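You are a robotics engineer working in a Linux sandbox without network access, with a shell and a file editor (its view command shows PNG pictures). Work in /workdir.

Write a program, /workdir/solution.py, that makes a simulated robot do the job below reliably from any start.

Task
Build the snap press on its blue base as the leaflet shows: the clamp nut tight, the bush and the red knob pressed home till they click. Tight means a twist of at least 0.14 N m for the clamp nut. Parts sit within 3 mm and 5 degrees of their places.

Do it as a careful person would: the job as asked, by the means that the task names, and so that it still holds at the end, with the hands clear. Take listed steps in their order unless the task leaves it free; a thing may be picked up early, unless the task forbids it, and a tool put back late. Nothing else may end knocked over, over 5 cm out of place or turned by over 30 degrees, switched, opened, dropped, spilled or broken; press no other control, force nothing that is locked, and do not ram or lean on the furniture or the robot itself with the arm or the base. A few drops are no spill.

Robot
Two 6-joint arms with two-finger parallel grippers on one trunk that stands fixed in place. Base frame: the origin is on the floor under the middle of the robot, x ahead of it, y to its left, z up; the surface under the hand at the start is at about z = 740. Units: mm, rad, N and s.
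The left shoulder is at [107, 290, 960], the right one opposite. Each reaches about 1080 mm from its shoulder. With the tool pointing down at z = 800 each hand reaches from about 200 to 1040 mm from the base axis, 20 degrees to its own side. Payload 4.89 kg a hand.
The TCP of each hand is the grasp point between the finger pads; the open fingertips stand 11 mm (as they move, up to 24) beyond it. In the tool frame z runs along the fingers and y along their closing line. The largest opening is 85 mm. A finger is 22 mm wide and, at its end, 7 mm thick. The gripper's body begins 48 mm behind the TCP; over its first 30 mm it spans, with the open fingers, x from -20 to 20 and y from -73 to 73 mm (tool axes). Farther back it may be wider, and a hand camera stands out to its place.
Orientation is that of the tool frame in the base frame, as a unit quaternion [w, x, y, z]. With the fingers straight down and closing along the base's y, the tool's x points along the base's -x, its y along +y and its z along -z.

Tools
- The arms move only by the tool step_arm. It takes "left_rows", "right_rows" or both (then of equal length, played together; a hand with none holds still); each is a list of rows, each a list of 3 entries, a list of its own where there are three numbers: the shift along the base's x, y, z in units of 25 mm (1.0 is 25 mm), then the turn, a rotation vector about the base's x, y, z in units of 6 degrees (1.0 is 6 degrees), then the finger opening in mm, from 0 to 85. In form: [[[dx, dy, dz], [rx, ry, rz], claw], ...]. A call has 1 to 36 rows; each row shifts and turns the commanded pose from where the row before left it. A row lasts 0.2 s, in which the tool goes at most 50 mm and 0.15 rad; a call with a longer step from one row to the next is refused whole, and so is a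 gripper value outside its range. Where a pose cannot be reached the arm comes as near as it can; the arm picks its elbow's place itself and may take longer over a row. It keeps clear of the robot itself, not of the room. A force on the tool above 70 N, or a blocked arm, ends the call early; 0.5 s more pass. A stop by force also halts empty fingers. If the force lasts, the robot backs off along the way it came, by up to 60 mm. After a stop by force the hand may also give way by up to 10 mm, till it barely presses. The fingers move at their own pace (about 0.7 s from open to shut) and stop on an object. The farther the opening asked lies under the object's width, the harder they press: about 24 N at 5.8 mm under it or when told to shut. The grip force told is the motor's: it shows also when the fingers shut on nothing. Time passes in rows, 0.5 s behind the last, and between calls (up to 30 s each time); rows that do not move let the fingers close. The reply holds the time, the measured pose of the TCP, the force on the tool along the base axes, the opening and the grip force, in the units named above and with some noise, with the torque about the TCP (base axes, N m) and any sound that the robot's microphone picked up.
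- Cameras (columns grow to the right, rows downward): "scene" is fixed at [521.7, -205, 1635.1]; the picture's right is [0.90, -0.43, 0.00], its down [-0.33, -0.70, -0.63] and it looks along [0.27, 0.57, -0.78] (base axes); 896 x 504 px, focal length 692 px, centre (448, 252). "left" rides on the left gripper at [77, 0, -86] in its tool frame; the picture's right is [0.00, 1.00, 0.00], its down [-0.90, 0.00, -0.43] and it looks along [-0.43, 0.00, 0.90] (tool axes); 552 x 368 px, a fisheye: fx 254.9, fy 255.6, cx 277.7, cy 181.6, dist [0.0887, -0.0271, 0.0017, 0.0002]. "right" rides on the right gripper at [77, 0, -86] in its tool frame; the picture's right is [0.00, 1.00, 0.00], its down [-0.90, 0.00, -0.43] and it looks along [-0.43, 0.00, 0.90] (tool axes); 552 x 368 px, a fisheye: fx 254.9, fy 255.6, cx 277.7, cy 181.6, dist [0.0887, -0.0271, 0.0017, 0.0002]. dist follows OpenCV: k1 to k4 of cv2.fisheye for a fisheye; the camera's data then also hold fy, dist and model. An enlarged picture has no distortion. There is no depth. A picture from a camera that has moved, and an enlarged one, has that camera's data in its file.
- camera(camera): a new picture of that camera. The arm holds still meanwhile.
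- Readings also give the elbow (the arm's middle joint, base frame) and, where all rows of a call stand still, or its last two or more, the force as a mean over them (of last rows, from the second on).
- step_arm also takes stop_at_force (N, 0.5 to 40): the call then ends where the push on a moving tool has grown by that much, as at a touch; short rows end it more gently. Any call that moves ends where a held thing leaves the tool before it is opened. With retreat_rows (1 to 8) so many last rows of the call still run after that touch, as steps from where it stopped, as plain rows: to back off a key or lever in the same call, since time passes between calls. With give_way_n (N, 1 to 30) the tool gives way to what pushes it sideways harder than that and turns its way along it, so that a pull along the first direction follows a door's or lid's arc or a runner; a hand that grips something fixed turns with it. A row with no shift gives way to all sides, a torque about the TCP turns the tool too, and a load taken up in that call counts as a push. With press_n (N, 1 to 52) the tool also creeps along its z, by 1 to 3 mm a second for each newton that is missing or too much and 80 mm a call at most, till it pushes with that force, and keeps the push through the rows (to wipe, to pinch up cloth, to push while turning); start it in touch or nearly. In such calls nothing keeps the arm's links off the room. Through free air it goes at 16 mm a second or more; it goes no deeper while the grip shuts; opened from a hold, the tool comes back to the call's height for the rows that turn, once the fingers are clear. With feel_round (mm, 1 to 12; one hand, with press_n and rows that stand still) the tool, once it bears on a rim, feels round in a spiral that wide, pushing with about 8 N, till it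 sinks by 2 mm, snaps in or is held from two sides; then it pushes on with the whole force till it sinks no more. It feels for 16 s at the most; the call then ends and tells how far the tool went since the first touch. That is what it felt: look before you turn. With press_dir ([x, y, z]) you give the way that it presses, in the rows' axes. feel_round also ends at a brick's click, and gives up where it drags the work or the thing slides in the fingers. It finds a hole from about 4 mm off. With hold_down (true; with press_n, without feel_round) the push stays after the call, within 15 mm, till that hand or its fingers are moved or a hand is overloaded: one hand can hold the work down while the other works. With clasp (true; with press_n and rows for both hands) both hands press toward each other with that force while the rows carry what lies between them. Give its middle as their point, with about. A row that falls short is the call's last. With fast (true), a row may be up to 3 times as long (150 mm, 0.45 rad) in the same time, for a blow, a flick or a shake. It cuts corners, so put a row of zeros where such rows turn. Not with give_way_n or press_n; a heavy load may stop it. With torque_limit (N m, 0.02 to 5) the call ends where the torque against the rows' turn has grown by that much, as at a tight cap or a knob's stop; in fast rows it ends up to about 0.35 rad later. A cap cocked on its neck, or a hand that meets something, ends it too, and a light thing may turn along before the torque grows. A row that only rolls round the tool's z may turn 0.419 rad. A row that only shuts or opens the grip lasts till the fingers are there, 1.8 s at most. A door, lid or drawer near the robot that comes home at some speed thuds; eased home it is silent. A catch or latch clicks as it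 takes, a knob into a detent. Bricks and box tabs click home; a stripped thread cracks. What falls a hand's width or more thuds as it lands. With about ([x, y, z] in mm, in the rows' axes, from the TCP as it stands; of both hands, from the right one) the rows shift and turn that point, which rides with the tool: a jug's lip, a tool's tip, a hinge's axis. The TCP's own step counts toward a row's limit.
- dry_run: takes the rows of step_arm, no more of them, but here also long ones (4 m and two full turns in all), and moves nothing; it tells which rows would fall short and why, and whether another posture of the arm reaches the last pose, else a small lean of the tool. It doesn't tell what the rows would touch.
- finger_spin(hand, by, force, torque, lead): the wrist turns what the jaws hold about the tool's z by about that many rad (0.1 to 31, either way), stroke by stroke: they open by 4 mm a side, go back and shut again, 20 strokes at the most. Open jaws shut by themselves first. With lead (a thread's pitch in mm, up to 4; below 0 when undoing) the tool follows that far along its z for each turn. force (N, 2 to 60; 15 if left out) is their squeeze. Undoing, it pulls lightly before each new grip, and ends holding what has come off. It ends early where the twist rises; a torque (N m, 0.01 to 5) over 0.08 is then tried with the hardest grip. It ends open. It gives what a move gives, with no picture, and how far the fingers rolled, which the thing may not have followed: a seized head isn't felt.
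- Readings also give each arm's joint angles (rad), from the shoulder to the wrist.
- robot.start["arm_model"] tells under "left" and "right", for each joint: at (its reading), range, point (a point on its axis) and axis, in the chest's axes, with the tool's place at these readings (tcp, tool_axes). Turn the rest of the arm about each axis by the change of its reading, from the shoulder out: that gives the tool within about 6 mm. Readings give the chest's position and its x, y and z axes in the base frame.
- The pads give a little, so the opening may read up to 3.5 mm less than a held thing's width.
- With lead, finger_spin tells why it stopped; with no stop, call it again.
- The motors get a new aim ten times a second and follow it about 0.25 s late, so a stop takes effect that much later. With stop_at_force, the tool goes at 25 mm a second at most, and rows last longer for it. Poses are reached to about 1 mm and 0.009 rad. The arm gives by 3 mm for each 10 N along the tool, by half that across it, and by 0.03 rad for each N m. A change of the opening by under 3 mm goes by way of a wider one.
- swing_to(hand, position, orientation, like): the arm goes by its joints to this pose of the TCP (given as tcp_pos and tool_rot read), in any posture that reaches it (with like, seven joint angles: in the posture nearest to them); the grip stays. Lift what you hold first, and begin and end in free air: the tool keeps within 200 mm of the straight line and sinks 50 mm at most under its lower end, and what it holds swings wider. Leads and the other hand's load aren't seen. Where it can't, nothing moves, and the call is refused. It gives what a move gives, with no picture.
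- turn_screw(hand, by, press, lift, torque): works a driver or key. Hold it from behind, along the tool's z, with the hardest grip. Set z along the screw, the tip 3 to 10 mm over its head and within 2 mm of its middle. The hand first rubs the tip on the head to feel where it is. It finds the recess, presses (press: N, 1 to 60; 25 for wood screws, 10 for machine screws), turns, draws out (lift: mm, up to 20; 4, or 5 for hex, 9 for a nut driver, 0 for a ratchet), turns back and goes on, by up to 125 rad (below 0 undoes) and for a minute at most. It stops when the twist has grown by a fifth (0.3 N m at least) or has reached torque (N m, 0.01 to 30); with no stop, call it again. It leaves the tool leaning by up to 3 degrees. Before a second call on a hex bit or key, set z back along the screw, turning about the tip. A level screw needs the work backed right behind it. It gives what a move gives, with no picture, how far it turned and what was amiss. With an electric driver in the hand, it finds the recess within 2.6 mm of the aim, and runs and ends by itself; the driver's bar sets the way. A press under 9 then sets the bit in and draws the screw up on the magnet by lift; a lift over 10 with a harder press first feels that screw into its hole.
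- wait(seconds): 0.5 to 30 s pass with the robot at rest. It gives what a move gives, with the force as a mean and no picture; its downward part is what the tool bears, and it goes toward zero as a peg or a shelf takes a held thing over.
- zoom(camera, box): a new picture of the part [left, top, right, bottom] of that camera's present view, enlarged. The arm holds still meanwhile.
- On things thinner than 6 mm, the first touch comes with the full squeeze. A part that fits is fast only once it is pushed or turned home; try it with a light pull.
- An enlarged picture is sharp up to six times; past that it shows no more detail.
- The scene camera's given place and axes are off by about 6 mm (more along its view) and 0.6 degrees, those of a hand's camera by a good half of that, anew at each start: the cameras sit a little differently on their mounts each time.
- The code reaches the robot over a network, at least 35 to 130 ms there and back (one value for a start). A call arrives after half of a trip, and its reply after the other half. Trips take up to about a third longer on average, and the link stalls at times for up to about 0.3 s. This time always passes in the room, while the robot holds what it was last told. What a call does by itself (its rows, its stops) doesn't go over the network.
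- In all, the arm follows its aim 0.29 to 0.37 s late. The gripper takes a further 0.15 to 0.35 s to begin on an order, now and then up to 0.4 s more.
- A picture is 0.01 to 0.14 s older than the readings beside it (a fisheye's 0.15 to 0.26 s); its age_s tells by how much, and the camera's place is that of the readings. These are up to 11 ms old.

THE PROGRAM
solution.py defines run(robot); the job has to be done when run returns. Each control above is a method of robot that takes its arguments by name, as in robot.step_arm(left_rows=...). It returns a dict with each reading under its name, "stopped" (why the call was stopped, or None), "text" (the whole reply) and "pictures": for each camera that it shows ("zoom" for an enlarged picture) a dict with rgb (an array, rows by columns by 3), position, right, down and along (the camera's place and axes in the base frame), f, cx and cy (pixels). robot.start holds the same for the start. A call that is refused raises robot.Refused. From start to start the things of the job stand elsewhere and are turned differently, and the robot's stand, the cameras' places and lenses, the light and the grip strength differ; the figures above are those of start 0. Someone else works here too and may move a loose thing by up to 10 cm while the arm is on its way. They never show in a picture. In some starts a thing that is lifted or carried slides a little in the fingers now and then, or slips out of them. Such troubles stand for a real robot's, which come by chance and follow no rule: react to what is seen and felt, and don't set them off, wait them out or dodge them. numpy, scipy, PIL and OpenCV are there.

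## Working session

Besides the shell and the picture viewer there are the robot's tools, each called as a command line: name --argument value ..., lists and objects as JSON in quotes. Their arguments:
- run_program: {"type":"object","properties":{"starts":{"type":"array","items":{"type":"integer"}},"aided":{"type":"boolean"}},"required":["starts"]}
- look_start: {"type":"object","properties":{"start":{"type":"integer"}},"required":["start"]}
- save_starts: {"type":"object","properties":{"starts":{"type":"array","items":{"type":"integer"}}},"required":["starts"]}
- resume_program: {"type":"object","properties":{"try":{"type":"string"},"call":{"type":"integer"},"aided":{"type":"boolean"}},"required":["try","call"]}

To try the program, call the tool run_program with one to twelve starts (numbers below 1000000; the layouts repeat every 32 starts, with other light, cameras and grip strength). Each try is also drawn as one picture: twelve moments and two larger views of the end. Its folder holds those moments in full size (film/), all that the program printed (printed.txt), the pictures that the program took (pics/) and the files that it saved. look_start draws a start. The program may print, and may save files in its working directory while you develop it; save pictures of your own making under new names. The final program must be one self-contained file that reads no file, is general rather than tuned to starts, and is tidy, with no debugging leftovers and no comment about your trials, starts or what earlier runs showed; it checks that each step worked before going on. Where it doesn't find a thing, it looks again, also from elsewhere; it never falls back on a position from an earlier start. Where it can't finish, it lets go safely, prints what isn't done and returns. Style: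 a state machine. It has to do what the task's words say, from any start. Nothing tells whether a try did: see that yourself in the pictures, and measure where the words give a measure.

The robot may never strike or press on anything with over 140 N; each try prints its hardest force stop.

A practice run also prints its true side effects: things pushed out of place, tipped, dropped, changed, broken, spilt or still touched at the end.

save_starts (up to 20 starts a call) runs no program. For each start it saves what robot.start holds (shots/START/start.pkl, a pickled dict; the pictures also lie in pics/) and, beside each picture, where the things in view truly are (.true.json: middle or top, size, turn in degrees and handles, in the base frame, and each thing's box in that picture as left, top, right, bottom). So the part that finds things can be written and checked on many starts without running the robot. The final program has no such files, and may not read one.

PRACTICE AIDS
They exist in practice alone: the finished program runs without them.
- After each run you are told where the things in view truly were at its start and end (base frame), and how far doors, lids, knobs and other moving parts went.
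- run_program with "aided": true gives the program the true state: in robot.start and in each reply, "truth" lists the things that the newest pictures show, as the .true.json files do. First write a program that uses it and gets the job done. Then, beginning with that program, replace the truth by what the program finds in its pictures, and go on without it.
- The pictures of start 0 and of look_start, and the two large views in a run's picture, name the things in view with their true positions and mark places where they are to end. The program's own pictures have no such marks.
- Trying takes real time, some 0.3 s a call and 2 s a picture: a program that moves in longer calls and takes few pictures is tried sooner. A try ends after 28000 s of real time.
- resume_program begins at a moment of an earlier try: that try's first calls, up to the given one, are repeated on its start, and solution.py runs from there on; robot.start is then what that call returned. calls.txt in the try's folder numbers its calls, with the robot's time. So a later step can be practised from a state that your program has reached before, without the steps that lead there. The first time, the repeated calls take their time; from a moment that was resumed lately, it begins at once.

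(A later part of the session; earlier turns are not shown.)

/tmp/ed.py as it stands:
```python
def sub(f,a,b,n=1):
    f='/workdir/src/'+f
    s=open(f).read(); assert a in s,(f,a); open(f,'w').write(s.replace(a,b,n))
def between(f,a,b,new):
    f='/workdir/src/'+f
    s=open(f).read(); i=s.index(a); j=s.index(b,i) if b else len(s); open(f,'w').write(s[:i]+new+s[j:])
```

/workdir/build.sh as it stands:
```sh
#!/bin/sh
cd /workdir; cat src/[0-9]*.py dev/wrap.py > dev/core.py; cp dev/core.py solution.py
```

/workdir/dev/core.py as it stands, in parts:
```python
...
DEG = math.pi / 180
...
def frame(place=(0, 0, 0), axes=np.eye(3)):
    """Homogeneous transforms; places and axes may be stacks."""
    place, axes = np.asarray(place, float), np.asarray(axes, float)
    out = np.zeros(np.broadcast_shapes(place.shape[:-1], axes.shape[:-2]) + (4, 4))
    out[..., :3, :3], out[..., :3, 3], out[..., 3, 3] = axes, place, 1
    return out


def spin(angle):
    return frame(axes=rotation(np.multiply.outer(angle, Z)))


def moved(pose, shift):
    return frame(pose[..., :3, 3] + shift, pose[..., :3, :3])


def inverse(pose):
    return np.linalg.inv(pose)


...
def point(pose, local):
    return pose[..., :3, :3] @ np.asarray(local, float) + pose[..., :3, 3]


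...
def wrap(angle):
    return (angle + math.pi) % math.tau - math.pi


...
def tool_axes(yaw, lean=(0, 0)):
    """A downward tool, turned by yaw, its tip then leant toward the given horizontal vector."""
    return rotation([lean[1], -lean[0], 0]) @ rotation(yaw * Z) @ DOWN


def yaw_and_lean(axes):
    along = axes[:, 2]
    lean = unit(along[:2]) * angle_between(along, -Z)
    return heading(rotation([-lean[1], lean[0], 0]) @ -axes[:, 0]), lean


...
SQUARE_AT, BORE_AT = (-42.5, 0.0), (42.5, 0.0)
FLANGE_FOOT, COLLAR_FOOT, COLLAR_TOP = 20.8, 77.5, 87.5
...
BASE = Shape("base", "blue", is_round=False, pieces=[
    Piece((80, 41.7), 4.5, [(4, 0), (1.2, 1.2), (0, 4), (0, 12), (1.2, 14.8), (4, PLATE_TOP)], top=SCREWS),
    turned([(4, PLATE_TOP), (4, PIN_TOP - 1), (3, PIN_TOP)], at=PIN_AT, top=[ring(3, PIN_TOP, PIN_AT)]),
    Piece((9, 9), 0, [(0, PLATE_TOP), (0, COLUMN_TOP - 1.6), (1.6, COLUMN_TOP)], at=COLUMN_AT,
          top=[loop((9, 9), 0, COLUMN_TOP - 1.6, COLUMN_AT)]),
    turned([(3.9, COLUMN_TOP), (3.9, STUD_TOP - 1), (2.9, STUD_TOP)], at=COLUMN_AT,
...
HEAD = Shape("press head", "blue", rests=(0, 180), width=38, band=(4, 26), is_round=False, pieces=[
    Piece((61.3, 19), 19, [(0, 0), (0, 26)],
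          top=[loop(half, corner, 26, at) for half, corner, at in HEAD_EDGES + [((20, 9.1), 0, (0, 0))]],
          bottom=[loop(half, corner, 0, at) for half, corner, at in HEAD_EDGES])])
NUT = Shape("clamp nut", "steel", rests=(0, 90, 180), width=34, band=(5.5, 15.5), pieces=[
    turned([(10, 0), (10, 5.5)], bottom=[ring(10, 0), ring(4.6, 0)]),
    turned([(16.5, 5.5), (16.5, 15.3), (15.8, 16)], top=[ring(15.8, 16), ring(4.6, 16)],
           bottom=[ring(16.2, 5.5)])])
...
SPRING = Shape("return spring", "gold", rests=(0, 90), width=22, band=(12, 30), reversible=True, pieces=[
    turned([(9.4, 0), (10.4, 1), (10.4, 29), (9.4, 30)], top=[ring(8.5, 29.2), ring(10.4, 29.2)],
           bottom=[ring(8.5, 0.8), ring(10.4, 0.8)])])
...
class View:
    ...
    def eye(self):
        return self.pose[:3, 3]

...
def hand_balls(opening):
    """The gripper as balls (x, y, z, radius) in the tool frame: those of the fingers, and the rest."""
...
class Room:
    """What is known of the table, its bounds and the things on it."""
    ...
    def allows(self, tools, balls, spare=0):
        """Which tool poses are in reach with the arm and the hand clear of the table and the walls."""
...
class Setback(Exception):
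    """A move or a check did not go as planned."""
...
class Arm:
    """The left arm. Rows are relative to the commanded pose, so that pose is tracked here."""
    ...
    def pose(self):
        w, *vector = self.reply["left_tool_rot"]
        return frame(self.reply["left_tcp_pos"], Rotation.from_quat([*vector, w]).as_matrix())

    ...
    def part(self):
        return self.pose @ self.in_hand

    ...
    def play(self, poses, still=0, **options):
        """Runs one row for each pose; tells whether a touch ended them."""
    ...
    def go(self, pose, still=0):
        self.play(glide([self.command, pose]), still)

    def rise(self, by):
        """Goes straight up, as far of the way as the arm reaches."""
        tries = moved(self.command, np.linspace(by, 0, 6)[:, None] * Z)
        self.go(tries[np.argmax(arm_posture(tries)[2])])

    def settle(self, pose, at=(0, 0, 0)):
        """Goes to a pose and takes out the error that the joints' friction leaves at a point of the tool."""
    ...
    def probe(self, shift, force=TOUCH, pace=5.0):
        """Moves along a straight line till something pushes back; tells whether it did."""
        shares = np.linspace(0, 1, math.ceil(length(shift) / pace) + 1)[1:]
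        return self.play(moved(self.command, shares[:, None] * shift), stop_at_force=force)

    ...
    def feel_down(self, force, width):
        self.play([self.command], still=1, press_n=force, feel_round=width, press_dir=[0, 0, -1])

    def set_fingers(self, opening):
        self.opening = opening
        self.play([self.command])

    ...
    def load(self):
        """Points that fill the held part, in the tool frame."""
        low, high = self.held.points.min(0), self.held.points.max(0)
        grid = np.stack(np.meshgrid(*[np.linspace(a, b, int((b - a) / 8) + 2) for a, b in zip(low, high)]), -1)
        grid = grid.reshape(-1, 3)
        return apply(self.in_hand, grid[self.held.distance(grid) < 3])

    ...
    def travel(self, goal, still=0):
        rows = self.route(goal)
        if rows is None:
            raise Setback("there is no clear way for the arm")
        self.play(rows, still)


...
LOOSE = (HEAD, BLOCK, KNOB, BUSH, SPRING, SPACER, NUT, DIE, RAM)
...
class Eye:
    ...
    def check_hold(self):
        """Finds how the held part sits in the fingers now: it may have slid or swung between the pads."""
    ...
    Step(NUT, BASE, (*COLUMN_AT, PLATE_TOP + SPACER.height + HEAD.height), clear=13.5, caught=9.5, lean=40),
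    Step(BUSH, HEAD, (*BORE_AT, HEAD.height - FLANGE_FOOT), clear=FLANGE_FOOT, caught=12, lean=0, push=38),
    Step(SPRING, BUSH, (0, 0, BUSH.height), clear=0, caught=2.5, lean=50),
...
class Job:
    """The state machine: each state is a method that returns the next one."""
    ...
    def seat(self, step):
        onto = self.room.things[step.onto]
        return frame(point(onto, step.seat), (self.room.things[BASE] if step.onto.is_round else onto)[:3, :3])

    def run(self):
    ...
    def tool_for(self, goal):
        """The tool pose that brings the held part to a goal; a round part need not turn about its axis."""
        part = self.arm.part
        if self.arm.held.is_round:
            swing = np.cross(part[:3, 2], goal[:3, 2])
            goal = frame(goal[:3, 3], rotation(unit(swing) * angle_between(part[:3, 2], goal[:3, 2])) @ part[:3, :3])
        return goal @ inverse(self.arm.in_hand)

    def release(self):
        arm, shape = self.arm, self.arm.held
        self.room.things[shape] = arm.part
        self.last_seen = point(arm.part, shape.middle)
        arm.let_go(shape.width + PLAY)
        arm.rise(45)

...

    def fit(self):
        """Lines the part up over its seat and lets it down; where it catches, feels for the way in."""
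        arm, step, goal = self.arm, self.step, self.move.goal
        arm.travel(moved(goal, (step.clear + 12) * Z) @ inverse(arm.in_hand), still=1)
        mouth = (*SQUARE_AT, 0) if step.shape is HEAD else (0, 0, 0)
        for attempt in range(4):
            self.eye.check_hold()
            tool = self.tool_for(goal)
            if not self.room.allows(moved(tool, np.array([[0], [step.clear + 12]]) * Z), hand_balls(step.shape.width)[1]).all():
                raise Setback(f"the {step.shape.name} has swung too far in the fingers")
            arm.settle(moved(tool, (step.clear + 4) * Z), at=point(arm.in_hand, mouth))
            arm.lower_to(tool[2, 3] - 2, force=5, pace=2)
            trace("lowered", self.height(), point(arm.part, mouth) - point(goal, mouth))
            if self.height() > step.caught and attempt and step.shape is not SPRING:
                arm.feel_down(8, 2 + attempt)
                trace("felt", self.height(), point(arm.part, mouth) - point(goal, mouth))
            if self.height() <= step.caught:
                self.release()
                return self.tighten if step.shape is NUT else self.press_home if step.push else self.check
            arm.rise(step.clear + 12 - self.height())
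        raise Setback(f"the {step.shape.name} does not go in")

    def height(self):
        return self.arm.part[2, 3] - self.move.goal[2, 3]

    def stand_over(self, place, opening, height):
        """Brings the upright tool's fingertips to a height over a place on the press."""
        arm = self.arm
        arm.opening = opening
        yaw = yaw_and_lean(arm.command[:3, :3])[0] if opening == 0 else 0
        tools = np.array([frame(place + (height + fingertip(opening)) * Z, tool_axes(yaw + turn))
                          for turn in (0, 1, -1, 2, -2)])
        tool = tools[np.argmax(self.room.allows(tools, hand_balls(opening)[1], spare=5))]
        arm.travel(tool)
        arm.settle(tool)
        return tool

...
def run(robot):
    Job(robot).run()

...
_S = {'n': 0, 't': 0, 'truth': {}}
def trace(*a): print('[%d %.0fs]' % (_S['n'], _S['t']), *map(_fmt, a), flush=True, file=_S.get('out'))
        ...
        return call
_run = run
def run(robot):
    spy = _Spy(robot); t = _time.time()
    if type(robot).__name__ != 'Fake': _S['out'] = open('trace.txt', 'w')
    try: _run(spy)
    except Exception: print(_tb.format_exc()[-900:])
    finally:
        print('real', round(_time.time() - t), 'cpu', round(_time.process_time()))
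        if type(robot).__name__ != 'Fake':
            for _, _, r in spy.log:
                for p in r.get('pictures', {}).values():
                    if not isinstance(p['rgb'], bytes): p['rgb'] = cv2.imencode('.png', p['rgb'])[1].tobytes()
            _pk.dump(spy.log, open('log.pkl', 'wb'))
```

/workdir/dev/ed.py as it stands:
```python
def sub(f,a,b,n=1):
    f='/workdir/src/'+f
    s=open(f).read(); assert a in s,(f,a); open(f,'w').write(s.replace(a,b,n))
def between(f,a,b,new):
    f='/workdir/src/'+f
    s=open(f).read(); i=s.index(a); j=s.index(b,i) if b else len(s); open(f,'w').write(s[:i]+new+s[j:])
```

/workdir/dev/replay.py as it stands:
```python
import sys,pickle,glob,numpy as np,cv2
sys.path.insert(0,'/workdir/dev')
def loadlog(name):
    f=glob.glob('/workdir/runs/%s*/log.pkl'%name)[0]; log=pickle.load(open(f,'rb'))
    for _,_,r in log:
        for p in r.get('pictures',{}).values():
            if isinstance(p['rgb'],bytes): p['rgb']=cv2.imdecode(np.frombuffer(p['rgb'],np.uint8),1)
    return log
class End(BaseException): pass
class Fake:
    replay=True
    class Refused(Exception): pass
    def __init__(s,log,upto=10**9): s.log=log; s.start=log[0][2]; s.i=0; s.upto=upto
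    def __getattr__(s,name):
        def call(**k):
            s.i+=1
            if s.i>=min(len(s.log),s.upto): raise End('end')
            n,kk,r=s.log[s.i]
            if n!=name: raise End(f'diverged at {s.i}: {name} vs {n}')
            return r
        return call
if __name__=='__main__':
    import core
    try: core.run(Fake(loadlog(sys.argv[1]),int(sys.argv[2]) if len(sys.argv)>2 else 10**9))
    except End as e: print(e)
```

```bash
cd /workdir && sed -n '/approach press head/,$p' runs/017_start0/trace.txt | cut -c1-240 | head -60; echo; sed -n '/approach lower die/,$p' runs/017_start3/trace.txt | grep -vE "== |plan|confirm" | cut -c1-240 | head -40
```

```text
[102 172s] == approach press head
[102 172s] plan press head pick <957.4 88.8 766.4 t140.0 y94> lean 39.97 goal <587.1 67.2 740.5 t0.0 y150> in hand <21.9 0.0 15.6 t140.0 y0> False place <593.0 63.8 766.5 t140.0 y150>
[104 175s] confirm press head <957.0 94.7 740.0 t0.1 y94> 0.82 [ 0.14 -0.77 -0.4 ]
[105 175s] plan press head pick <957.5 88.0 766.0 t140.1 y94> lean 39.93 goal <587.1 67.2 740.5 t0.0 y150> in hand <21.9 0.0 15.6 t140.0 y0> False place <593.0 63.8 766.5 t140.0 y150>
[105 175s] == pick press head
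[117 192s] == set_down press head
[119 196s] in hand press head <589.1 66.9 758.4 t0.0 y150> 0.77 moved [-0.5   0.07  0.56] [-0.    0.21  0.  ]
[121 200s]     step_arm [592.2, 64.5, 766.3] F [-0.7, -0.6, -2.7] gap 37.80 ['stopped in row 9 (left hand): TOUCH']
[123 202s] == choose press head
[123 202s] == approach press head
[123 202s] plan press head pick <601.0 59.2 766.9 t180.0 y150> lean 0.00 goal <827.1 304.7 802.5 t0.1 y90> in hand <16.0 0.0 26.4 t180.0 y0> True place <827.1 288.6 828.9 t179.9 y90>
[125 206s] confirm press head <586.5 68.1 740.3 t0.1 y150> 0.87 [-0.56  0.93 -0.23]
[126 206s] plan press head pick <600.4 60.1 766.7 t179.9 y150> lean 0.06 goal <827.1 304.7 802.5 t0.1 y90> in hand <16.0 0.0 26.4 t180.0 y0> True place <827.1 288.6 828.9 t179.9 y90>
[126 206s] == pick press head
[142 225s] == fit press head
[144 230s] in hand press head <824.9 304.2 853.8 t0.3 y90> 0.77 moved [-0.42  0.    0.78] [ 0.   -0.17 -0.04]
[147 236s]     step_arm [827.3, 289.6, 851.2] F [-1.0, -0.2, -0.5] gap 37.90 ['stopped in row 14 (left hand): TOUCH']
[147 236s] lowered 21.38 [ 0.24 -0.35 21.66]
[149 237s] in hand press head <827.7 305.0 854.6 t0.5 y90> 0.75 moved [ 0.4  -0.01 -0.32] [ 0.01 -0.15 -0.06]
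[156 249s] lowered -0.78 [-0.26 -0.38 -0.57]
[158 251s] == check press head
[162 259s] measure press head <827.1 304.4 801.3 t1.1 y90> 0.80 off [ 0.05 -0.2  -1.26]
[162 259s] == choose press head
[162 259s] == approach clamp nut
[162 259s] plan clamp nut pick <679.9 203.3 767.9 t180.0 y-180> lean 0.01 goal <827.1 262.1 828.5 t0.1 y0> in hand <-0.0 0.0 27.3 t180.0 y180> True place <827.1 262.1 855.8 t179.9 y-180>
[164 264s] confirm clamp nut <680.0 203.0 740.6 t0.0 y-0> 0.74 [ 0.12 -0.26  0.03]
[165 264s] plan clamp nut pick <680.0 203.0 767.9 t180.0 y180> lean 0.02 goal <827.1 262.1 828.5 t0.1 y0> in hand <-0.0 0.0 27.3 t180.0 y180> True place <827.1 262.1 855.8 t179.9 y-180>
[165 264s] == pick clamp nut
[179 284s] == fit clamp nut
[181 287s] in hand clamp nut <826.4 261.9 852.3 t0.9 y0> 0.78 moved [ 0.2   0.03 -0.09] [-0.   -0.55  0.  ]
[184 291s]     step_arm [828.3, 261.6, 867.8] F [-0.2, -0.2, -0.2] gap 33.00 ['stopped in row 6 (left hand): TOUCH']
[184 291s] lowered 12.36 [ 0.84 -0.5  12.36]
[186 292s] in hand clamp nut <827.6 261.8 854.7 t1.6 y0> 0.79 moved [ 0.47  0.05 -0.22] [-0.    2.08 -0.  ]
[192 299s]     step_arm [827.1, 262.1, 863.6] F [0.2, 0.6, -0.3] gap 33.00 ['stopped in row 7 (left hand): TOUCH']
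[192 299s] lowered 8.37 [-0.52 -0.05  8.37]
[194 301s] == tighten clamp nut
[209 385s]     finger_spin [827.1, 262.1, 860.5] F [0.2, -0.7, -0.6] gap 49.20 ['fingers rolled: 16.005', 'strokes: 7']
[210 453s]     finger_spin [827.0, 262.7, 857.2] F [0.3, 0.1, -0.2] gap 50.60 ['fingers rolled: 16.005', 'strokes: 7']
[211 491s]     finger_spin [827.1, 262.6, 855.0] F [0.0, 0.1, -0.1] gap 50.60 ['fingers rolled: 5.585', 'strokes: 5', 'stopped: the twist at the wrist rose to the torque asked for']
[212 493s] == check clamp nut
[216 500s] measure clamp nut <826.9 262.2 829.0 t0.3 y90> 0.71 off [-0.24  0.11  0.53]
[220 507s] measure press head <827.3 304.5 801.4 t1.6 y90> 0.79 off [0.14 0.02 0.15]
[220 507s] == choose clamp nut
[220 507s] == approach guide bush
[220 507s] plan guide bush pick <850.6 206.3 777.6 t180.0 y90> lean 0.02 goal <887.1 147.2 740.5 t0.0 y0> in hand <3.5 0.0 37.0 t180.0 y180> False place <890.6 147.2 777.5 t180.0 y180>
[222 515s] confirm guide bush <851.0 209.3 740.6 t0.0 y-0> 0.89 [ 0.42 -0.51  0.01]
[223 515s] plan guide bush pick <851.0 209.3 777.6 t180.0 y90> lean 0.03 goal <887.1 147.2 740.5 t0.0 y0> in hand <-0.0 0.0 37.0 t180.0 y180> False place <887.1 147.2 777.5 t180.0 y180>
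[223 515s] == pick guide bush
[239 539s] == set_down guide bush
[241 543s] in hand guide bush <886.9 147.1 757.8 t0.5 y-0> 0.83 moved [ 0.46  0.05 -0.13] [-0.01 -0.7  -0.  ]
[243 547s]     step_arm [888.0, 146.7, 777.4] F [-0.3, 0.8, 1.3] gap 27.60 ['stopped in row 9 (left hand): TOUCH']
[245 549s] == choose guide bush
[245 549s] == approach guide bush
[245 549s] plan guide bush pick <887.1 147.2 777.5 t180.0 y180> lean 0.00 goal <887.1 147.2 740.5 t0.0 y0> in hand <-0.0 0.0 37.0 t180.0 y180> False place <887.1 147.2 777.5 t180.0 y180>
[247 554s] confirm guide bush <888.0 147.0 740.6 t0.0 y-0> 0.84 [ 0.87 -0.21  0.05]
[248 554s] plan guide bush pick <888.0 147.0 777.6 t180.0 y180> lean 0.02 goal <887.1 147.2 740.5 t0.0 y0> in hand <-0.0 0.0 37.0 t180.0 y180> False place <887.1 147.2 777.5 t180.0 y180>
[248 554s] == pick guide bush
[262 574s] == set_down guide bush
[264 576s] in hand guide bush <887.8 146.3 757.2 t0.8 y0> 0.82 moved [0.12 0.06 0.03] [-0.   -0.94 -0.  ]
[266 580s]     step_arm [887.9, 146.1, 777.3] F [0.4, 0.7, 0.0] gap 27.70 ['stopped in row 9 (left hand): TOUCH']

[62 114s] in hand lower die <674.5 396.4 774.5 t0.6 y15> 0.85 moved [-0.04  0.06  0.46] [ 0.   -0.46  0.  ]
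[69 123s] lowered -0.27 [ 0.91  0.57 -0.27]
[75 134s] measure lower die <677.1 397.4 756.7 t0.3 y90> 0.92 off [0.31 0.5  0.58]
[92 162s] in hand column spacer <676.4 312.5 852.8 t0.4 y0> 0.86 moved [0.06 0.09 0.1 ] [ 0.    0.33 -0.  ]
[100 179s]     step_arm [677.4, 311.9, 801.5] F [-0.1, -0.1, 0.2] gap 35.00 ['stopped in row 11 (left hand): TOUCH']
[100 179s] lowered -0.24 [ 0.22  0.01 -0.24]
[106 189s] measure column spacer <676.9 311.5 755.9 t0.1 y90> 0.80 off [-0.16 -0.4  -0.47]
[127 217s] in hand press head <676.3 352.5 853.8 t0.5 y90> 0.72 moved [-0.69  0.09  1.2 ] [ 0.01 -0.42  0.03]
[133 226s]     step_arm [677.0, 338.9, 848.2] F [-0.6, 0.0, -2.7] gap 38.20 ['stopped in row 14 (left hand): TOUCH']
[133 226s] lowered 18.54 [ 0.09 -0.85 18.73]
[135 228s] in hand press head <676.8 355.5 853.2 t0.5 y90> 0.74 moved [-0.08  0.04  0.06] [ 0.   -0.02  0.01]
[140 236s]     step_arm [676.8, 339.3, 850.5] F [1.9, -2.6, -3.2] gap 38.20 ['stopped in row 14 (left hand): TOUCH']
[140 236s] lowered 20.74 [-0.04 -0.58 21.02]
[141 244s]     step_arm [677.5, 338.9, 828.2] F [-0.6, 0.5, -2.7] gap 38.20 ['the left tool went since the first touch: [0.9, -0.3, 0.0]', 'stopped in row 2 (left hand): it sank and bears again, or is held from two sides']
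[141 244s] felt -1.47 [-0.12 -0.82 -1.44]
[147 254s] measure press head <677.1 354.1 800.8 t1.2 y90> 0.73 off [ 0.15 -0.38 -1.48]
[168 286s] in hand clamp nut <675.2 312.3 853.1 t0.3 y0> 0.77 moved [ 0.41  0.04 -0.37] [ 0.  -0.4 -0. ]
[175 295s]     step_arm [678.0, 312.0, 863.8] F [0.4, -0.2, 0.1] gap 33.50 ['stopped in row 7 (left hand): TOUCH']
[175 295s] lowered 8.01 [-0.17 -0.15  8.01]
[192 381s]     finger_spin [676.9, 311.9, 861.0] F [0.5, 0.9, 0.6] gap 50.00 ['fingers rolled: 16.005', 'strokes: 7']
[193 450s]     finger_spin [676.4, 311.7, 859.1] F [0.6, -0.1, -0.7] gap 50.00 ['fingers rolled: 16.005', 'strokes: 7']
[194 488s]     finger_spin [676.5, 311.2, 859.3] F [0.2, -0.2, -1.0] gap 49.20 ['fingers rolled: 5.253', 'strokes: 5', 'stopped: the twist at the wrist rose to the torque asked for']
[199 498s] measure clamp nut <676.8 312.1 829.1 t0.2 y90> 0.69 off [-0.35  0.06  0.68]
[203 505s] measure press head <677.2 354.1 800.9 t1.3 y90> 0.72 off [ 0.1  -0.07  0.13]
[217 532s] in hand guide bush <618.3 197.1 757.8 t0.8 y-0> 0.77 moved [-0.08  0.04  0.1 ] [-0.  -0.9  0. ]
[219 536s]     step_arm [618.2, 196.9, 777.2] F [0.5, 0.0, 1.9] gap 27.20 ['stopped in row 9 (left hand): TOUCH']
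[236 562s] in hand guide bush <617.6 195.8 757.4 t0.8 y-0> 0.76 moved [-0.13  0.06  0.12] [-0.   -0.89  0.  ]
[238 567s]     step_arm [617.5, 196.7, 777.3] F [-0.7, 0.1, 0.9] gap 27.30 ['stopped in row 9 (left hand): TOUCH']
[256 596s] in hand guide bush <617.2 197.2 758.2 t0.7 y-0> 0.77 moved [-0.01  0.05  0.18] [-0.   -0.85  0.  ]
[258 600s]     step_arm [618.4, 195.9, 777.7] F [-0.6, 0.0, 0.7] gap 27.30 ['stopped in row 10 (left hand): TOUCH']
[279 632s] in hand guide bush <618.0 195.6 758.7 t0.7 y-0> 0.77 moved [ 0.06  0.06 -0.  ] [-0.   -0.81 -0.  ]
[281 636s]     step_arm [617.2, 196.2, 777.8] F [-0.3, 0.0, 1.1] gap 27.30 ['stopped in row 10 (left hand): TOUCH']
[304 671s] in hand guide bush <617.9 196.8 756.9 t0.7 y-0> 0.78 moved [-0.05  0.05  0.19] [-0.   -0.85 -0.  ]
[306 674s]     step_arm [617.6, 196.5, 777.6] F [0.2, -0.2, 0.1] gap 27.00 ['stopped in row 9 (left hand): TOUCH']
[329 709s] in hand guide bush <617.5 196.5 758.0 t0.7 y-0> 0.77 moved [-0.2   0.06 -0.  ] [-0.   -0.85  0.  ]
[331 713s]     step_arm [618.3, 196.5, 777.8] F [-0.4, 0.6, 0.5] gap 26.80 ['stopped in row 10 (left hand): TOUCH']
[349 743s] in hand guide bush <617.3 197.1 758.5 t0.6 y-0> 0.76 moved [-0.09  0.05  0.13] [-0.   -0.73 -0.  ]
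[351 747s]     step_arm [617.9, 196.3, 777.2] F [0.5, 0.5, 0.9] gap 26.70 ['stopped in row 10 (left hand): TOUCH']
[374 782s] in hand guide bush <618.2 196.8 757.7 t0.7 y-0> 0.78 moved [ 0.17  0.05 -0.03] [-0.   -0.77  0.  ]
[376 786s]     step_arm [618.0, 196.3, 776.8] F [0.0, -0.6, 0.6] gap 26.80 ['stopped in row 9 (left hand): TOUCH']
```

```bash
cd /workdir/dev; python3 - <<'E'
from replay import *
for nm in ['017_start0','017_start3']:
    log=loadlog(nm); last=None
    for i,(n,k,r) in enumerate(log):
        for t in r.get('truth',[]):
            if t['name'] in('press head',) and t!=last: print(i,t); last=t
print(log[194][2]['text'])
E
cat ../runs/017_start0/calls.txt | sed -n '208,224p' | cut -c1-150
```

```text
0 {'name': 'press head', 'centre': [957.0, 95.0, 753.0], 'size': [123.0, 38.0, 26.0], 'yaw': -86.0, 'tilt': 0, 'foot_top_z': [740.0, 766.0]}
116 {'name': 'press head', 'centre': [957.0, 94.0, 753.0], 'size': [123.0, 38.0, 26.0], 'yaw': -86.0, 'tilt': 0, 'foot_top_z': [740.0, 766.0]}
117 {'name': 'press head', 'centre': [958.0, 95.0, 770.0], 'size': [123.0, 38.0, 26.0], 'yaw': -86.0, 'tilt': 0, 'foot_top_z': [757.0, 784.0]}
118 {'name': 'press head', 'centre': [589.0, 67.0, 772.0], 'size': [123.0, 38.0, 26.0], 'yaw': -30.0, 'tilt': 0, 'foot_top_z': [758.0, 785.0]}
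119 {'name': 'press head', 'centre': [589.0, 67.0, 771.0], 'size': [123.0, 38.0, 26.0], 'yaw': -30.0, 'tilt': 0, 'foot_top_z': [758.0, 785.0]}
120 {'name': 'press head', 'centre': [587.0, 68.0, 763.0], 'size': [123.0, 38.0, 26.0], 'yaw': -30.0, 'tilt': 0, 'foot_top_z': [750.0, 776.0]}
121 {'name': 'press head', 'centre': [586.0, 68.0, 753.0], 'size': [123.0, 38.0, 26.0], 'yaw': -30.0, 'tilt': 0, 'foot_top_z': [740.0, 766.0]}
122 {'name': 'press head', 'centre': [587.0, 68.0, 753.0], 'size': [123.0, 38.0, 26.0], 'yaw': -30.0, 'tilt': 0, 'foot_top_z': [740.0, 766.0]}
142 {'name': 'press head', 'centre': [588.0, 68.0, 771.0], 'size': [123.0, 38.0, 26.0], 'yaw': -30.0, 'tilt': 0, 'foot_top_z': [758.0, 784.0]}
143 {'name': 'press head', 'centre': [825.0, 305.0, 867.0], 'size': [123.0, 38.0, 26.0], 'yaw': -90.0, 'tilt': 0, 'foot_top_z': [854.0, 881.0]}
145 {'name': 'press head', 'centre': [825.0, 305.0, 860.0], 'size': [123.0, 38.0, 26.0], 'yaw': -90.0, 'tilt': 0, 'foot_top_z': [847.0, 873.0]}
146 {'name': 'press head', 'centre': [827.0, 305.0, 860.0], 'size': [123.0, 38.0, 26.0], 'yaw': -90.0, 'tilt': 0, 'foot_top_z': [846.0, 873.0]}
147 {'name': 'press head', 'centre': [827.0, 305.0, 838.0], 'size': [123.0, 38.0, 26.0], 'yaw': -90.0, 'tilt': 0, 'foot_top_z': [824.0, 851.0]}
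148 {'name': 'press head', 'centre': [828.0, 305.0, 868.0], 'size': [123.0, 38.0, 26.0], 'yaw': -90.0, 'tilt': 0, 'foot_top_z': [855.0, 881.0]}
150 {'name': 'press head', 'centre': [826.0, 304.0, 859.0], 'size': [123.0, 38.0, 26.0], 'yaw': -90.0, 'tilt': 0, 'foot_top_z': [846.0, 873.0]}
151 {'name': 'press head', 'centre': [827.0, 305.0, 859.0], 'size': [123.0, 38.0, 26.0], 'yaw': -90.0, 'tilt': 0, 'foot_top_z': [846.0, 873.0]}
153 {'name': 'press head', 'centre': [827.0, 304.0, 859.0], 'size': [123.0, 38.0, 26.0], 'yaw': -90.0, 'tilt': 0, 'foot_top_z': [845.0, 872.0]}
154 {'name': 'press head', 'centre': [828.0, 305.0, 859.0], 'size': [123.0, 38.0, 26.0], 'yaw': -90.0, 'tilt': 0, 'foot_top_z': [846.0, 872.0]}
156 {'name': 'press head', 'centre': [827.0, 304.0, 815.0], 'size': [123.0, 38.0, 26.0], 'yaw': -90.0, 'tilt': 0, 'foot_top_z': [802.0, 828.0]}
157 {'name': 'press head', 'centre': [827.0, 305.0, 815.0], 'size': [123.0, 38.0, 26.0], 'yaw': -90.0, 'tilt': 1, 'foot_top_z': [800.0, 829.0]}
0 {'name': 'press head', 'centre': [755.0, 191.0, 753.0], 'size': [123.0, 38.0, 26.0], 'yaw': -106.0, 'tilt': 0, 'foot_top_z': [740.0, 766.0]}
124 {'name': 'press head', 'centre': [754.0, 191.0, 753.0], 'size': [123.0, 38.0, 26.0], 'yaw': -106.0, 'tilt': 0, 'foot_top_z': [740.0, 766.0]}
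125 {'name': 'press head', 'centre': [754.0, 191.0, 771.0], 'size': [123.0, 38.0, 26.0], 'yaw': -106.0, 'tilt': 0, 'foot_top_z': [758.0, 784.0]}
126 {'name': 'press head', 'centre': [676.0, 353.0, 868.0], 'size': [123.0, 38.0, 26.0], 'yaw': -90.0, 'tilt': 0, 'foot_top_z': [855.0, 881.0]}
128 {'name': 'press head', 'centre': [676.0, 354.0, 861.0], 'size': [123.0, 38.0, 26.0], 'yaw': -90.0, 'tilt': 0, 'foot_top_z': [848.0, 874.0]}
129 {'name': 'press head', 'centre': [677.0, 355.0, 860.0], 'size': [123.0, 38.0, 26.0], 'yaw': -90.0, 'tilt': 0, 'foot_top_z': [847.0, 873.0]}
130 {'name': 'press head', 'centre': [676.0, 355.0, 859.0], 'size': [123.0, 38.0, 26.0], 'yaw': -90.0, 'tilt': 0, 'foot_top_z': [846.0, 873.0]}
131 {'name': 'press head', 'centre': [677.0, 356.0, 860.0], 'size': [123.0, 38.0, 26.0], 'yaw': -90.0, 'tilt': 0, 'foot_top_z': [846.0, 873.0]}
132 {'name': 'press head', 'centre': [677.0, 356.0, 860.0], 'size': [123.0, 38.0, 26.0], 'yaw': -90.0, 'tilt': 0, 'foot_top_z': [847.0, 873.0]}
133 {'name': 'press head', 'centre': [677.0, 355.0, 835.0], 'size': [123.0, 38.0, 26.0], 'yaw': -90.0, 'tilt': 0, 'foot_top_z': [822.0, 848.0]}
134 {'name': 'press head', 'centre': [677.0, 356.0, 868.0], 'size': [123.0, 38.0, 26.0], 'yaw': -90.0, 'tilt': 0, 'foot_top_z': [854.0, 881.0]}
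135 {'name': 'press head', 'centre': [677.0, 356.0, 868.0], 'size': [123.0, 38.0, 26.0], 'yaw': -90.0, 'tilt': 0, 'foot_top_z': [855.0, 881.0]}
136 {'name': 'press head', 'centre': [676.0, 355.0, 860.0], 'size': [123.0, 38.0, 26.0], 'yaw': -90.0, 'tilt': 0, 'foot_top_z': [847.0, 874.0]}
137 {'name': 'press head', 'centre': [676.0, 355.0, 860.0], 'size': [123.0, 38.0, 26.0], 'yaw': -90.0, 'tilt': 0, 'foot_top_z': [846.0, 873.0]}
138 {'name': 'press head', 'centre': [676.0, 354.0, 860.0], 'size': [123.0, 38.0, 26.0], 'yaw': -90.0, 'tilt': 0, 'foot_top_z': [846.0, 873.0]}
139 {'name': 'press head', 'centre': [677.0, 356.0, 860.0], 'size': [123.0, 38.0, 26.0], 'yaw': -90.0, 'tilt': 0, 'foot_top_z': [847.0, 873.0]}
140 {'name': 'press head', 'centre': [677.0, 355.0, 837.0], 'size': [123.0, 38.0, 26.0], 'yaw': -90.0, 'tilt': 0, 'foot_top_z': [824.0, 850.0]}
141 {'name': 'press head', 'centre': [678.0, 354.0, 815.0], 'size': [123.0, 38.0, 26.0], 'yaw': -91.0, 'tilt': 0, 'foot_top_z': [802.0, 828.0]}
142 {'name': 'press head', 'centre': [677.0, 355.0, 815.0], 'size': [123.0, 38.0, 26.0], 'yaw': -90.0, 'tilt': 1, 'foot_top_z': [800.0, 829.0]}
time_s: 488.2
left_tcp_pos: [676.5, 311.2, 859.3]
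left_tool_rot: [0.008, -0.089, 0.996, 0.016]
left_force: [0.2, -0.2, -1.0]
left_mean force: [0.07, 0.0, -0.08]
left_moment: [-0.02, 0.02, 0.01]
left_finger_gap: 49.2
left_gripper_force: 0.1
left_joint angles: [-0.028, 0.483, 0.0, 1.735, 2.232, 1.604, 0.15]
left_elbow: [259.0, 419.8, 1337.3]
right_tcp_pos: [401.0, -298.4, 1120.4]
right_tool_rot: [0.0, 0.0, 1.0, 0.0]
right_force: [0.1, -0.5, 0.4]
right_mean force: [-0.1, 0.12, 0.13]
right_moment: [0.0, 0.0, 0.0]
right_finger_gap: 85.0
right_gripper_force: 0.0
right_joint angles: [-0.037, -0.375, 0.0, 1.927, 1.552, 1.571, -0.037]
right_elbow: [-95.6, -407.0, 1353.8]
chest position: [-0.1, -0.1, 960.0]
chest axes: [[1.0, 0.0, 0.0], [0.0, 1.0, 0.0], [0.0, 0.0, 1.0]]
fingers rolled: 5.253
strokes: 5
stopped: the twist at the wrist rose to the torque asked for
208 316.7 s step_arm
209 384.6 s finger_spin
210 453.2 s finger_spin
211 491.2 s finger_spin
212 493.0 s step_arm
213 495.6 s step_arm
214 495.6 s zoom
215 500.3 s step_arm
216 500.3 s zoom
217 502.7 s step_arm
218 502.8 s zoom
219 507.4 s step_arm
220 507.4 s zoom
221 515.4 s step_arm
222 515.4 s zoom
223 515.6 s camera
224 520.6 s step_arm
```

```bash
cd /workdir; cat > /tmp/exp.py <<'E'

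def _run(robot):
    room=Room(); arm=Arm(robot,room)
    def tr():
        for t in arm.reply.get('truth',[]):
            if t['name'] in ('press head','clamp nut'): print('   ',t['name'],t['centre'],t['yaw'],t['tilt'],t['foot_top_z'],end='')
        print()
    print(arm.pose[:3,3],arm.gap); tr()
    arm.set_fingers(0); print(arm.gap, arm.reply['left_gripper_force'])
    arm.play([arm.command],still=3); print(arm.reply['left_moment'])
    y0=yaw_and_lean(arm.pose[:3,:3])[0]
    for k in range(14):
        arm.play([arm.command@spin(1.5*DEG)],still=2)
        print(k,round((yaw_and_lean(arm.pose[:3,:3])[0]-y0)/DEG,1),arm.reply['left_moment'],arm.reply['left_force'][2],[l for l in arm.reply['text'].split('\n') if 'heard' in l],end=''); tr()
        if abs(arm.reply['left_moment'][2])>0.32: break
    arm.set_fingers(50); tr()
E
cat dev/core.py /tmp/exp.py > solution.py
```

```text
(no output)
```

resume_program --try "017_start0" --call 211 --aided true

```text
start 0: the program ran to its end; ended at 503 s after 8 calls; force stops 0; side effects: none; picture: runs/018_start0/film.png
truly, at the start (base frame, mm): lower die middle [730.0, 384.0, 748.0], turned -28.0 degrees; column spacer middle [912.0, 224.0, 763.0], turned -171.0 degrees; press head middle [957.0, 95.0, 753.0], turned -86.0 degrees; return spring middle [810.0, 91.0, 755.0], turned -15.0 degrees; press ram middle [807.0, 522.0, 795.0], turned -119.0 degrees; clamp nut middle [680.0, 203.0, 748.0], turned -131.0 degrees; guide bush middle [851.0, 209.0, 754.0], turned -54.0 degrees; palm knob middle [612.0, 199.0, 755.0], turned 105.0 degrees; form slice middle [718.0, -53.0, 750.0], turned -97.0 degrees; form neck middle [772.0, 32.0, 759.0], turned -90.0 degrees; form slice middle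 [717.0, -173.0, 750.0], turned -91.0 degrees; form slice middle [822.0, -53.0, 750.0], turned -90.0 degrees
truly, at the end (base frame, mm): lower die middle [827.0, 347.0, 764.0], turned -28.0 degrees; column spacer middle [827.0, 262.0, 779.0], turned 173.0 degrees; press head middle [827.0, 305.0, 815.0], turned -90.0 degrees; return spring middle [810.0, 91.0, 755.0], turned -15.0 degrees; press ram middle [807.0, 522.0, 795.0], turned -119.0 degrees; clamp nut middle [827.0, 262.0, 836.0], turned -134.0 degrees; guide bush middle [851.0, 209.0, 754.0], turned -54.0 degrees; palm knob middle [612.0, 199.0, 755.0], turned 105.0 degrees; form neck middle [772.0, 32.0, 759.0], turned -90.0 degrees; neck disc middle [882.0, 32.0, 744.0], turned -90.0 degrees; ram block middle [828.0, 510.0, 757.0], turned -29.0 degrees; snap press leaflet middle [1095.0, 320.0, 873.0], turned -91.0 degrees; form slice middle [822.0, -53.0, 750.0], turned -90.0 degrees; form slice middle [718.0, -53.0, 750.0], turned -97.0 degrees; form slice middle [936.0, -53.0, 750.0], turned -83.0 degrees; form slice middle [828.0, -173.0, 750.0], turned -84.0 degrees
[827.2 262.6 855. ] 50.5
    press head [827.0, 305.0, 815.0] -90.0 1 [800.0, 829.0]    clamp nut [827.0, 262.0, 836.0] -130.0 0 [828.0, 844.0]
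33.0 23.7
[0.01, 0.0, 0.03]
0 -1.1 [0.02, 0.04, 0.2] -0.1 []    press head [827.0, 305.0, 815.0] -90.0 1 [800.0, 829.0]    clamp nut [827.0, 262.0, 836.0] -131.0 0 [828.0, 844.0]
1 -2.3 [0.04, 0.02, 0.18] -0.1 []    press head [827.0, 305.0, 815.0] -90.0 1 [800.0, 829.0]    clamp nut [827.0, 262.0, 836.0] -132.0 0 [828.0, 844.0]
2 -4.0 [0.01, 0.0, 0.24] 0.7 []    press head [827.0, 305.0, 815.0] -90.0 1 [800.0, 829.0]    clamp nut [827.0, 262.0, 836.0] -133.0 0 [828.0, 844.0]
3 -5.5 [0.02, -0.01, 0.3] 0.2 []    press head [827.0, 305.0, 815.0] -90.0 1 [800.0, 829.0]    clamp nut [827.0, 262.0, 836.0] -134.0 0 [828.0, 844.0]
4 -6.8 [0.01, 0.06, 0.38] -0.4 []    press head [827.0, 305.0, 815.0] -90.0 1 [800.0, 829.0]    clamp nut [827.0, 262.0, 836.0] -134.0 0 [828.0, 844.0]
    press head [827.0, 305.0, 815.0] -90.0 1 [800.0, 829.0]    clamp nut [827.0, 262.0, 836.0] -134.0 0 [828.0, 844.0]
real 15 cpu 1
```

```bash
cd /workdir; cat > /tmp/exp.py <<'E'

def _run(robot):
    room=Room(); arm=Arm(robot,room)
    def tr():
        for t in arm.reply.get('truth',[]):
            if t['name'] in ('press head','clamp nut'): print('   ',t['name'],t['centre'],t['yaw'],t['tilt'],t['foot_top_z'],end='')
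        print()
    arm.opening=56
    arm.rise(40)
    T=frame([827,352,890],tool_axes(-math.pi/2))
    arm.go(T); arm.settle(moved(T,-55*Z)); tr()
    arm.set_fingers(0); print(arm.gap, arm.reply['left_gripper_force'])
    arm.play([arm.command],still=3); print(arm.reply['left_force'])
    for k in range(8):
        arm.play([moved(arm.command,1*Z)],still=2)
        print(k,arm.pose[:3,3],arm.reply['left_force'],end=''); tr()
        if abs(arm.reply['left_force'][2])>12: break
    arm.set_fingers(56); tr()
E
cat dev/core.py /tmp/exp.py > solution.py
```

```text
(no output)
```

resume_program --try "017_start0" --call 211 --aided true

```text
start 0: the program ran to its end; ended at 518 s after 18 calls; force stops 0; side effects: none; picture: runs/019_start0/film.png
truly, at the start (base frame, mm): lower die middle [730.0, 384.0, 748.0], turned -28.0 degrees; column spacer middle [912.0, 224.0, 763.0], turned -171.0 degrees; press head middle [957.0, 95.0, 753.0], turned -86.0 degrees; return spring middle [810.0, 91.0, 755.0], turned -15.0 degrees; press ram middle [807.0, 522.0, 795.0], turned -119.0 degrees; clamp nut middle [680.0, 203.0, 748.0], turned -131.0 degrees; guide bush middle [851.0, 209.0, 754.0], turned -54.0 degrees; palm knob middle [612.0, 199.0, 755.0], turned 105.0 degrees; form slice middle [718.0, -53.0, 750.0], turned -97.0 degrees; form neck middle [772.0, 32.0, 759.0], turned -90.0 degrees; form slice middle [717.0, -173.0, 750.0], turned -91.0 degrees; form slice middle [822.0, -53.0, 750.0], turned -90.0 degrees
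truly, at the end (base frame, mm): lower die middle [827.0, 347.0, 764.0], turned -28.0 degrees; column spacer middle [827.0, 262.0, 779.0], turned 173.0 degrees; press head middle [827.0, 305.0, 815.0], turned -90.0 degrees; return spring middle [810.0, 91.0, 755.0], turned -15.0 degrees; press ram middle [807.0, 522.0, 795.0], turned -119.0 degrees; clamp nut middle [827.0, 262.0, 836.0], turned -130.0 degrees; guide bush middle [851.0, 209.0, 754.0], turned -54.0 degrees; palm knob middle [612.0, 199.0, 755.0], turned 105.0 degrees; ram block middle [828.0, 510.0, 757.0], turned -29.0 degrees; snap press leaflet middle [1095.0, 320.0, 873.0], turned -91.0 degrees; form neck middle [772.0, 32.0, 759.0], turned -90.0 degrees; neck disc middle [882.0, 32.0, 744.0], turned -90.0 degrees; form slice middle [822.0, -53.0, 750.0], turned -90.0 degrees; form slice middle [936.0, -53.0, 750.0], turned -83.0 degrees; form slice middle [718.0, -53.0, 750.0], turned -97.0 degrees
    press head [827.0, 305.0, 815.0] -90.0 1 [800.0, 829.0]    clamp nut [827.0, 262.0, 836.0] -130.0 0 [828.0, 844.0]
38.0 24.1
[0.2, 0.2, 0.4]
0 [827.  352.3 835.2] [-0.1, 0.0, 1.3]    press head [827.0, 305.0, 815.0] -90.0 1 [800.0, 829.0]    clamp nut [827.0, 262.0, 836.0] -130.0 0 [828.0, 844.0]
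1 [826.9 352.2 835.5] [0.0, -0.1, -1.0]    press head [827.0, 305.0, 815.0] -90.0 1 [801.0, 829.0]    clamp nut [827.0, 262.0, 836.0] -130.0 0 [828.0, 844.0]
2 [827.  352.1 837.1] [0.2, -0.6, -1.7]    press head [827.0, 305.0, 815.0] -90.0 0 [802.0, 829.0]    clamp nut [827.0, 262.0, 836.0] -130.0 0 [828.0, 844.0]
3 [827.2 352.  838.2] [0.8, -0.9, -2.9]    press head [827.0, 304.0, 816.0] -90.0 1 [802.0, 830.0]    clamp nut [827.0, 262.0, 836.0] -130.0 0 [828.0, 844.0]
4 [827.2 352.  838.3] [-0.2, 0.1, -2.3]    press head [827.0, 304.0, 816.0] -90.0 1 [802.0, 830.0]    clamp nut [827.0, 262.0, 836.0] -130.0 0 [828.0, 844.0]
5 [827.3 352.  838.5] [-0.5, 0.1, -5.3]    press head [827.0, 304.0, 816.0] -90.0 1 [802.0, 831.0]    clamp nut [827.0, 262.0, 836.0] -130.0 0 [828.0, 844.0]
6 [827.4 352.  838.9] [-2.6, 1.8, -7.0]    press head [827.0, 304.0, 816.0] -90.0 1 [802.0, 831.0]    clamp nut [827.0, 262.0, 836.0] -130.0 0 [828.0, 844.0]
7 [827.1 351.9 839.2] [0.0, 2.3, -9.9]    press head [827.0, 304.0, 817.0] -90.0 1 [802.0, 831.0]    clamp nut [827.0, 262.0, 836.0] -130.0 0 [828.0, 844.0]
    press head [827.0, 305.0, 815.0] -90.0 1 [800.0, 829.0]    clamp nut [827.0, 262.0, 836.0] -130.0 0 [828.0, 844.0]
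real 26 cpu 1
```

```bash
cd /workdir/dev; python3 - <<'E'
from ed import *
sub('90_job.py','clear=FLANGE_FOOT, caught=12, lean=0, push=38','clear=FLANGE_FOOT, caught=12, lean=30, push=38')
sub('90_job.py','''        onto = self.room.things[step.onto]
        return frame(point(onto, step.seat), (self.room.things[BASE] if step.onto.is_round else onto)[:3, :3])
''','''        things = self.room.things
        return frame(point(things[step.onto], step.seat), things[BASE if step.onto is BASE else HEAD][:3, :3])
''')
between('90_job.py','    def fit(self):','    def stand_over','''    def fit(self):
        """Lines the part up over its seat and lets it down; where it catches, feels for the way in."""
        arm, step, goal = self.arm, self.step, self.move.goal
        up = goal[:3, 2]
        arm.travel(moved(goal, (step.clear + 12) * up) @ inverse(arm.in_hand), still=1)
        mouth = (*SQUARE_AT, 0) if step.shape is HEAD else (0, 0, 0)
        for attempt in range(4):
            self.eye.check_hold()
            tool = self.tool_for(goal)
            if not self.room.allows(moved(tool, np.outer([0, step.clear + 12], up)), hand_balls(step.shape.width)[1]).all():
                raise Setback(f"the {step.shape.name} has swung too far in the fingers")
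            arm.settle(moved(tool, (step.clear + 4) * up), at=point(arm.in_hand, mouth))
            arm.probe(-(step.clear + 6) * up, force=5, pace=2)
            trace("lowered", self.height(), point(arm.part, mouth) - point(goal, mouth))
            if self.height() > step.caught and attempt and step.shape is not SPRING:
                arm.feel_down(8, 2 + attempt)
                trace("felt", self.height(), point(arm.part, mouth) - point(goal, mouth))
            if self.height() <= step.caught:
                self.release()
                return self.tighten if step.shape is NUT else self.press_home if step.push else self.check
            arm.go(moved(arm.command, (step.clear + 12 - self.height()) * up))
        raise Setback(f"the {step.shape.name} does not go in")

    def height(self):
        return self.arm.part[2, 3] - self.move.goal[2, 3]

''')
E
python3 - <<'E'
s=open('/workdir/dev/wrap.py').read()
s=s.replace("_run = run\n",'''_SH = {s.name: s for s in (BASE, *LOOSE)}
class _P(_pk.Pickler):
    def persistent_id(s, o): return o.name if isinstance(o, Shape) else 'robot' if isinstance(o, _Spy) else 'view' if isinstance(o, View) and o is not _S['job'].eye.lens else None
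class _U(_pk.Unpickler):
    def persistent_load(s, n): return _S['spy'] if n == 'robot' else None if n == 'view' else _SH[n]
_choose = Job.choose
def choose(self):
    _S['job'] = self
    if _S.get('out'):
        with open('state%d.pkl' % _S['n'], 'wb') as f: _P(f).dump(self.__dict__)
    return _choose(self)
Job.choose = choose
_RESUME = None
def _run(robot):
    _S['spy'] = robot
    if _RESUME is None: job = Job(robot)
    else:
        job = Job.__new__(Job); job.__dict__ = _U(open('/workdir/runs/%s/state%d.pkl' % _RESUME, 'rb')).load(); job.park_right_arm = job.choose; _S['n'] = _RESUME[1]
    _S['job'] = job
    job.run()
''')
s=s.replace("        print('real'","        trace('TRUTH', [(t['name'].split()[-1], t['centre'], t['tilt']) for t in _S['truth'].values() if t['name'] in _SH])\n        print('real'")
open('/workdir/dev/wrap.py','w').write(s)
open('/workdir/build.sh','w').write('''#!/bin/sh
cd /workdir; cat src/[0-9]*.py dev/wrap.py > dev/core.py; cp dev/core.py solution.py
[ -n "$1" ] && echo "_RESUME = ('$1', $2)" >> solution.py
python3 -c "import ast;ast.parse(open('solution.py').read())"
''')
E
../build.sh
```

```text
(no output)
```

run_program --starts '[0,3]' --aided true

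```text
start 0: the program ran to its end; ended at 93 s after 43 calls; force stops 0; side effects: none; picture: runs/020_start0/film.png
truly, at the start (base frame, mm): lower die middle [730.0, 384.0, 748.0], turned -28.0 degrees; column spacer middle [912.0, 224.0, 763.0], turned -171.0 degrees; press head middle [957.0, 95.0, 753.0], turned -86.0 degrees; return spring middle [810.0, 91.0, 755.0], turned -15.0 degrees; press ram middle [807.0, 522.0, 795.0], turned -119.0 degrees; clamp nut middle [680.0, 203.0, 748.0], turned -131.0 degrees; guide bush middle [851.0, 209.0, 754.0], turned -54.0 degrees; palm knob middle [612.0, 199.0, 755.0], turned 105.0 degrees; form slice middle [718.0, -53.0, 750.0], turned -97.0 degrees; form neck middle [772.0, 32.0, 759.0], turned -90.0 degrees; form slice middle [717.0, -173.0, 750.0], turned -91.0 degrees; form slice middle [822.0, -53.0, 750.0], turned -90.0 degrees
truly, at the end (base frame, mm): lower die middle [730.0, 384.0, 748.0], turned -28.0 degrees; column spacer middle [912.0, 224.0, 763.0], turned -171.0 degrees; press head middle [957.0, 95.0, 753.0], turned -86.0 degrees; return spring middle [810.0, 91.0, 755.0], turned -15.0 degrees; press ram middle [807.0, 522.0, 795.0], turned -119.0 degrees; clamp nut middle [680.0, 203.0, 748.0], turned -131.0 degrees; guide bush middle [851.0, 209.0, 754.0], turned -54.0 degrees; palm knob middle [612.0, 199.0, 755.0], turned 105.0 degrees; ram block middle [828.0, 510.0, 757.0], turned -29.0 degrees; snap press leaflet middle [1095.0, 320.0, 873.0], turned -91.0 degrees; form neck middle [772.0, 32.0, 759.0], turned -90.0 degrees; neck disc middle [882.0, 32.0, 744.0], turned -90.0 degrees
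Traceback (most recent call last):
  File "solution.py", line 1600, in run
    try: _run(spy)
         ~~~~^^^^^
  File "solution.py", line 1596, in _run
    job.run()
    ~~~~~~~^^
  File "solution.py", line 1296, in run
    state = state()
  File "solution.py", line 1586, in choose
    with open('state%d.pkl' % _S['n'], 'wb') as f: _P(f).dump(self.__dict__)
                                                   ~~~~~~~~~~^^^^^^^^^^^^^^^
_pickle.PicklingError: Can't pickle <class '<run_path>.Room'>: import of module '<run_path>' failed

real 140 cpu 40

start 3: the program ran to its end; ended at 100 s after 43 calls; force stops 0; side effects: none; picture: runs/020_start3/film.png
truly, at the start (base frame, mm): lower die middle [556.0, 281.0, 748.0], turned 104.0 degrees; column spacer middle [576.0, 417.0, 763.0], turned -43.0 degrees; press head middle [755.0, 191.0, 753.0], turned -106.0 degrees; return spring middle [618.0, 514.0, 755.0], turned -25.0 degrees; press ram middle [714.0, 517.0, 795.0], turned -62.0 degrees; clamp nut middle [522.0, 193.0, 748.0], turned -9.0 degrees; guide bush middle [626.0, 216.0, 754.0], turned 64.0 degrees; palm knob middle [510.0, 491.0, 755.0], turned 149.0 degrees; form slice middle [568.0, -3.0, 750.0], turned -97.0 degrees; form neck middle [622.0, 82.0, 759.0], turned -90.0 degrees; form slice middle [567.0, -123.0, 750.0], turned -91.0 degrees; form slice middle [672.0, -3.0, 750.0], turned -90.0 degrees
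truly, at the end (base frame, mm): lower die middle [556.0, 281.0, 748.0], turned 104.0 degrees; column spacer middle [576.0, 417.0, 763.0], turned -43.0 degrees; press head middle [755.0, 191.0, 753.0], turned -106.0 degrees; return spring middle [618.0, 514.0, 755.0], turned -25.0 degrees; press ram middle [714.0, 517.0, 795.0], turned -62.0 degrees; clamp nut middle [522.0, 193.0, 748.0], turned -9.0 degrees; guide bush middle [626.0, 216.0, 754.0], turned 64.0 degrees; palm knob middle [510.0, 491.0, 755.0], turned 149.0 degrees; ram block middle [736.0, 529.0, 757.0], turned 28.0 degrees; column collar middle [557.0, -218.0, 745.0], turned -90.0 degrees; form slice middle [567.0, -123.0, 750.0], turned -91.0 degrees
Traceback (most recent call last):
  File "solution.py", line 1600, in run
    try: _run(spy)
         ~~~~^^^^^
  File "solution.py", line 1596, in _run
    job.run()
    ~~~~~~~^^
  File "solution.py", line 1296, in run
    state = state()
  File "solution.py", line 1586, in choose
    with open('state%d.pkl' % _S['n'], 'wb') as f: _P(f).dump(self.__dict__)
                                                   ~~~~~~~~~~^^^^^^^^^^^^^^^
_pickle.PicklingError: Can't pickle <class '<run_path>.Room'>: import of module '<run_path>' failed

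real 139 cpu 39
```

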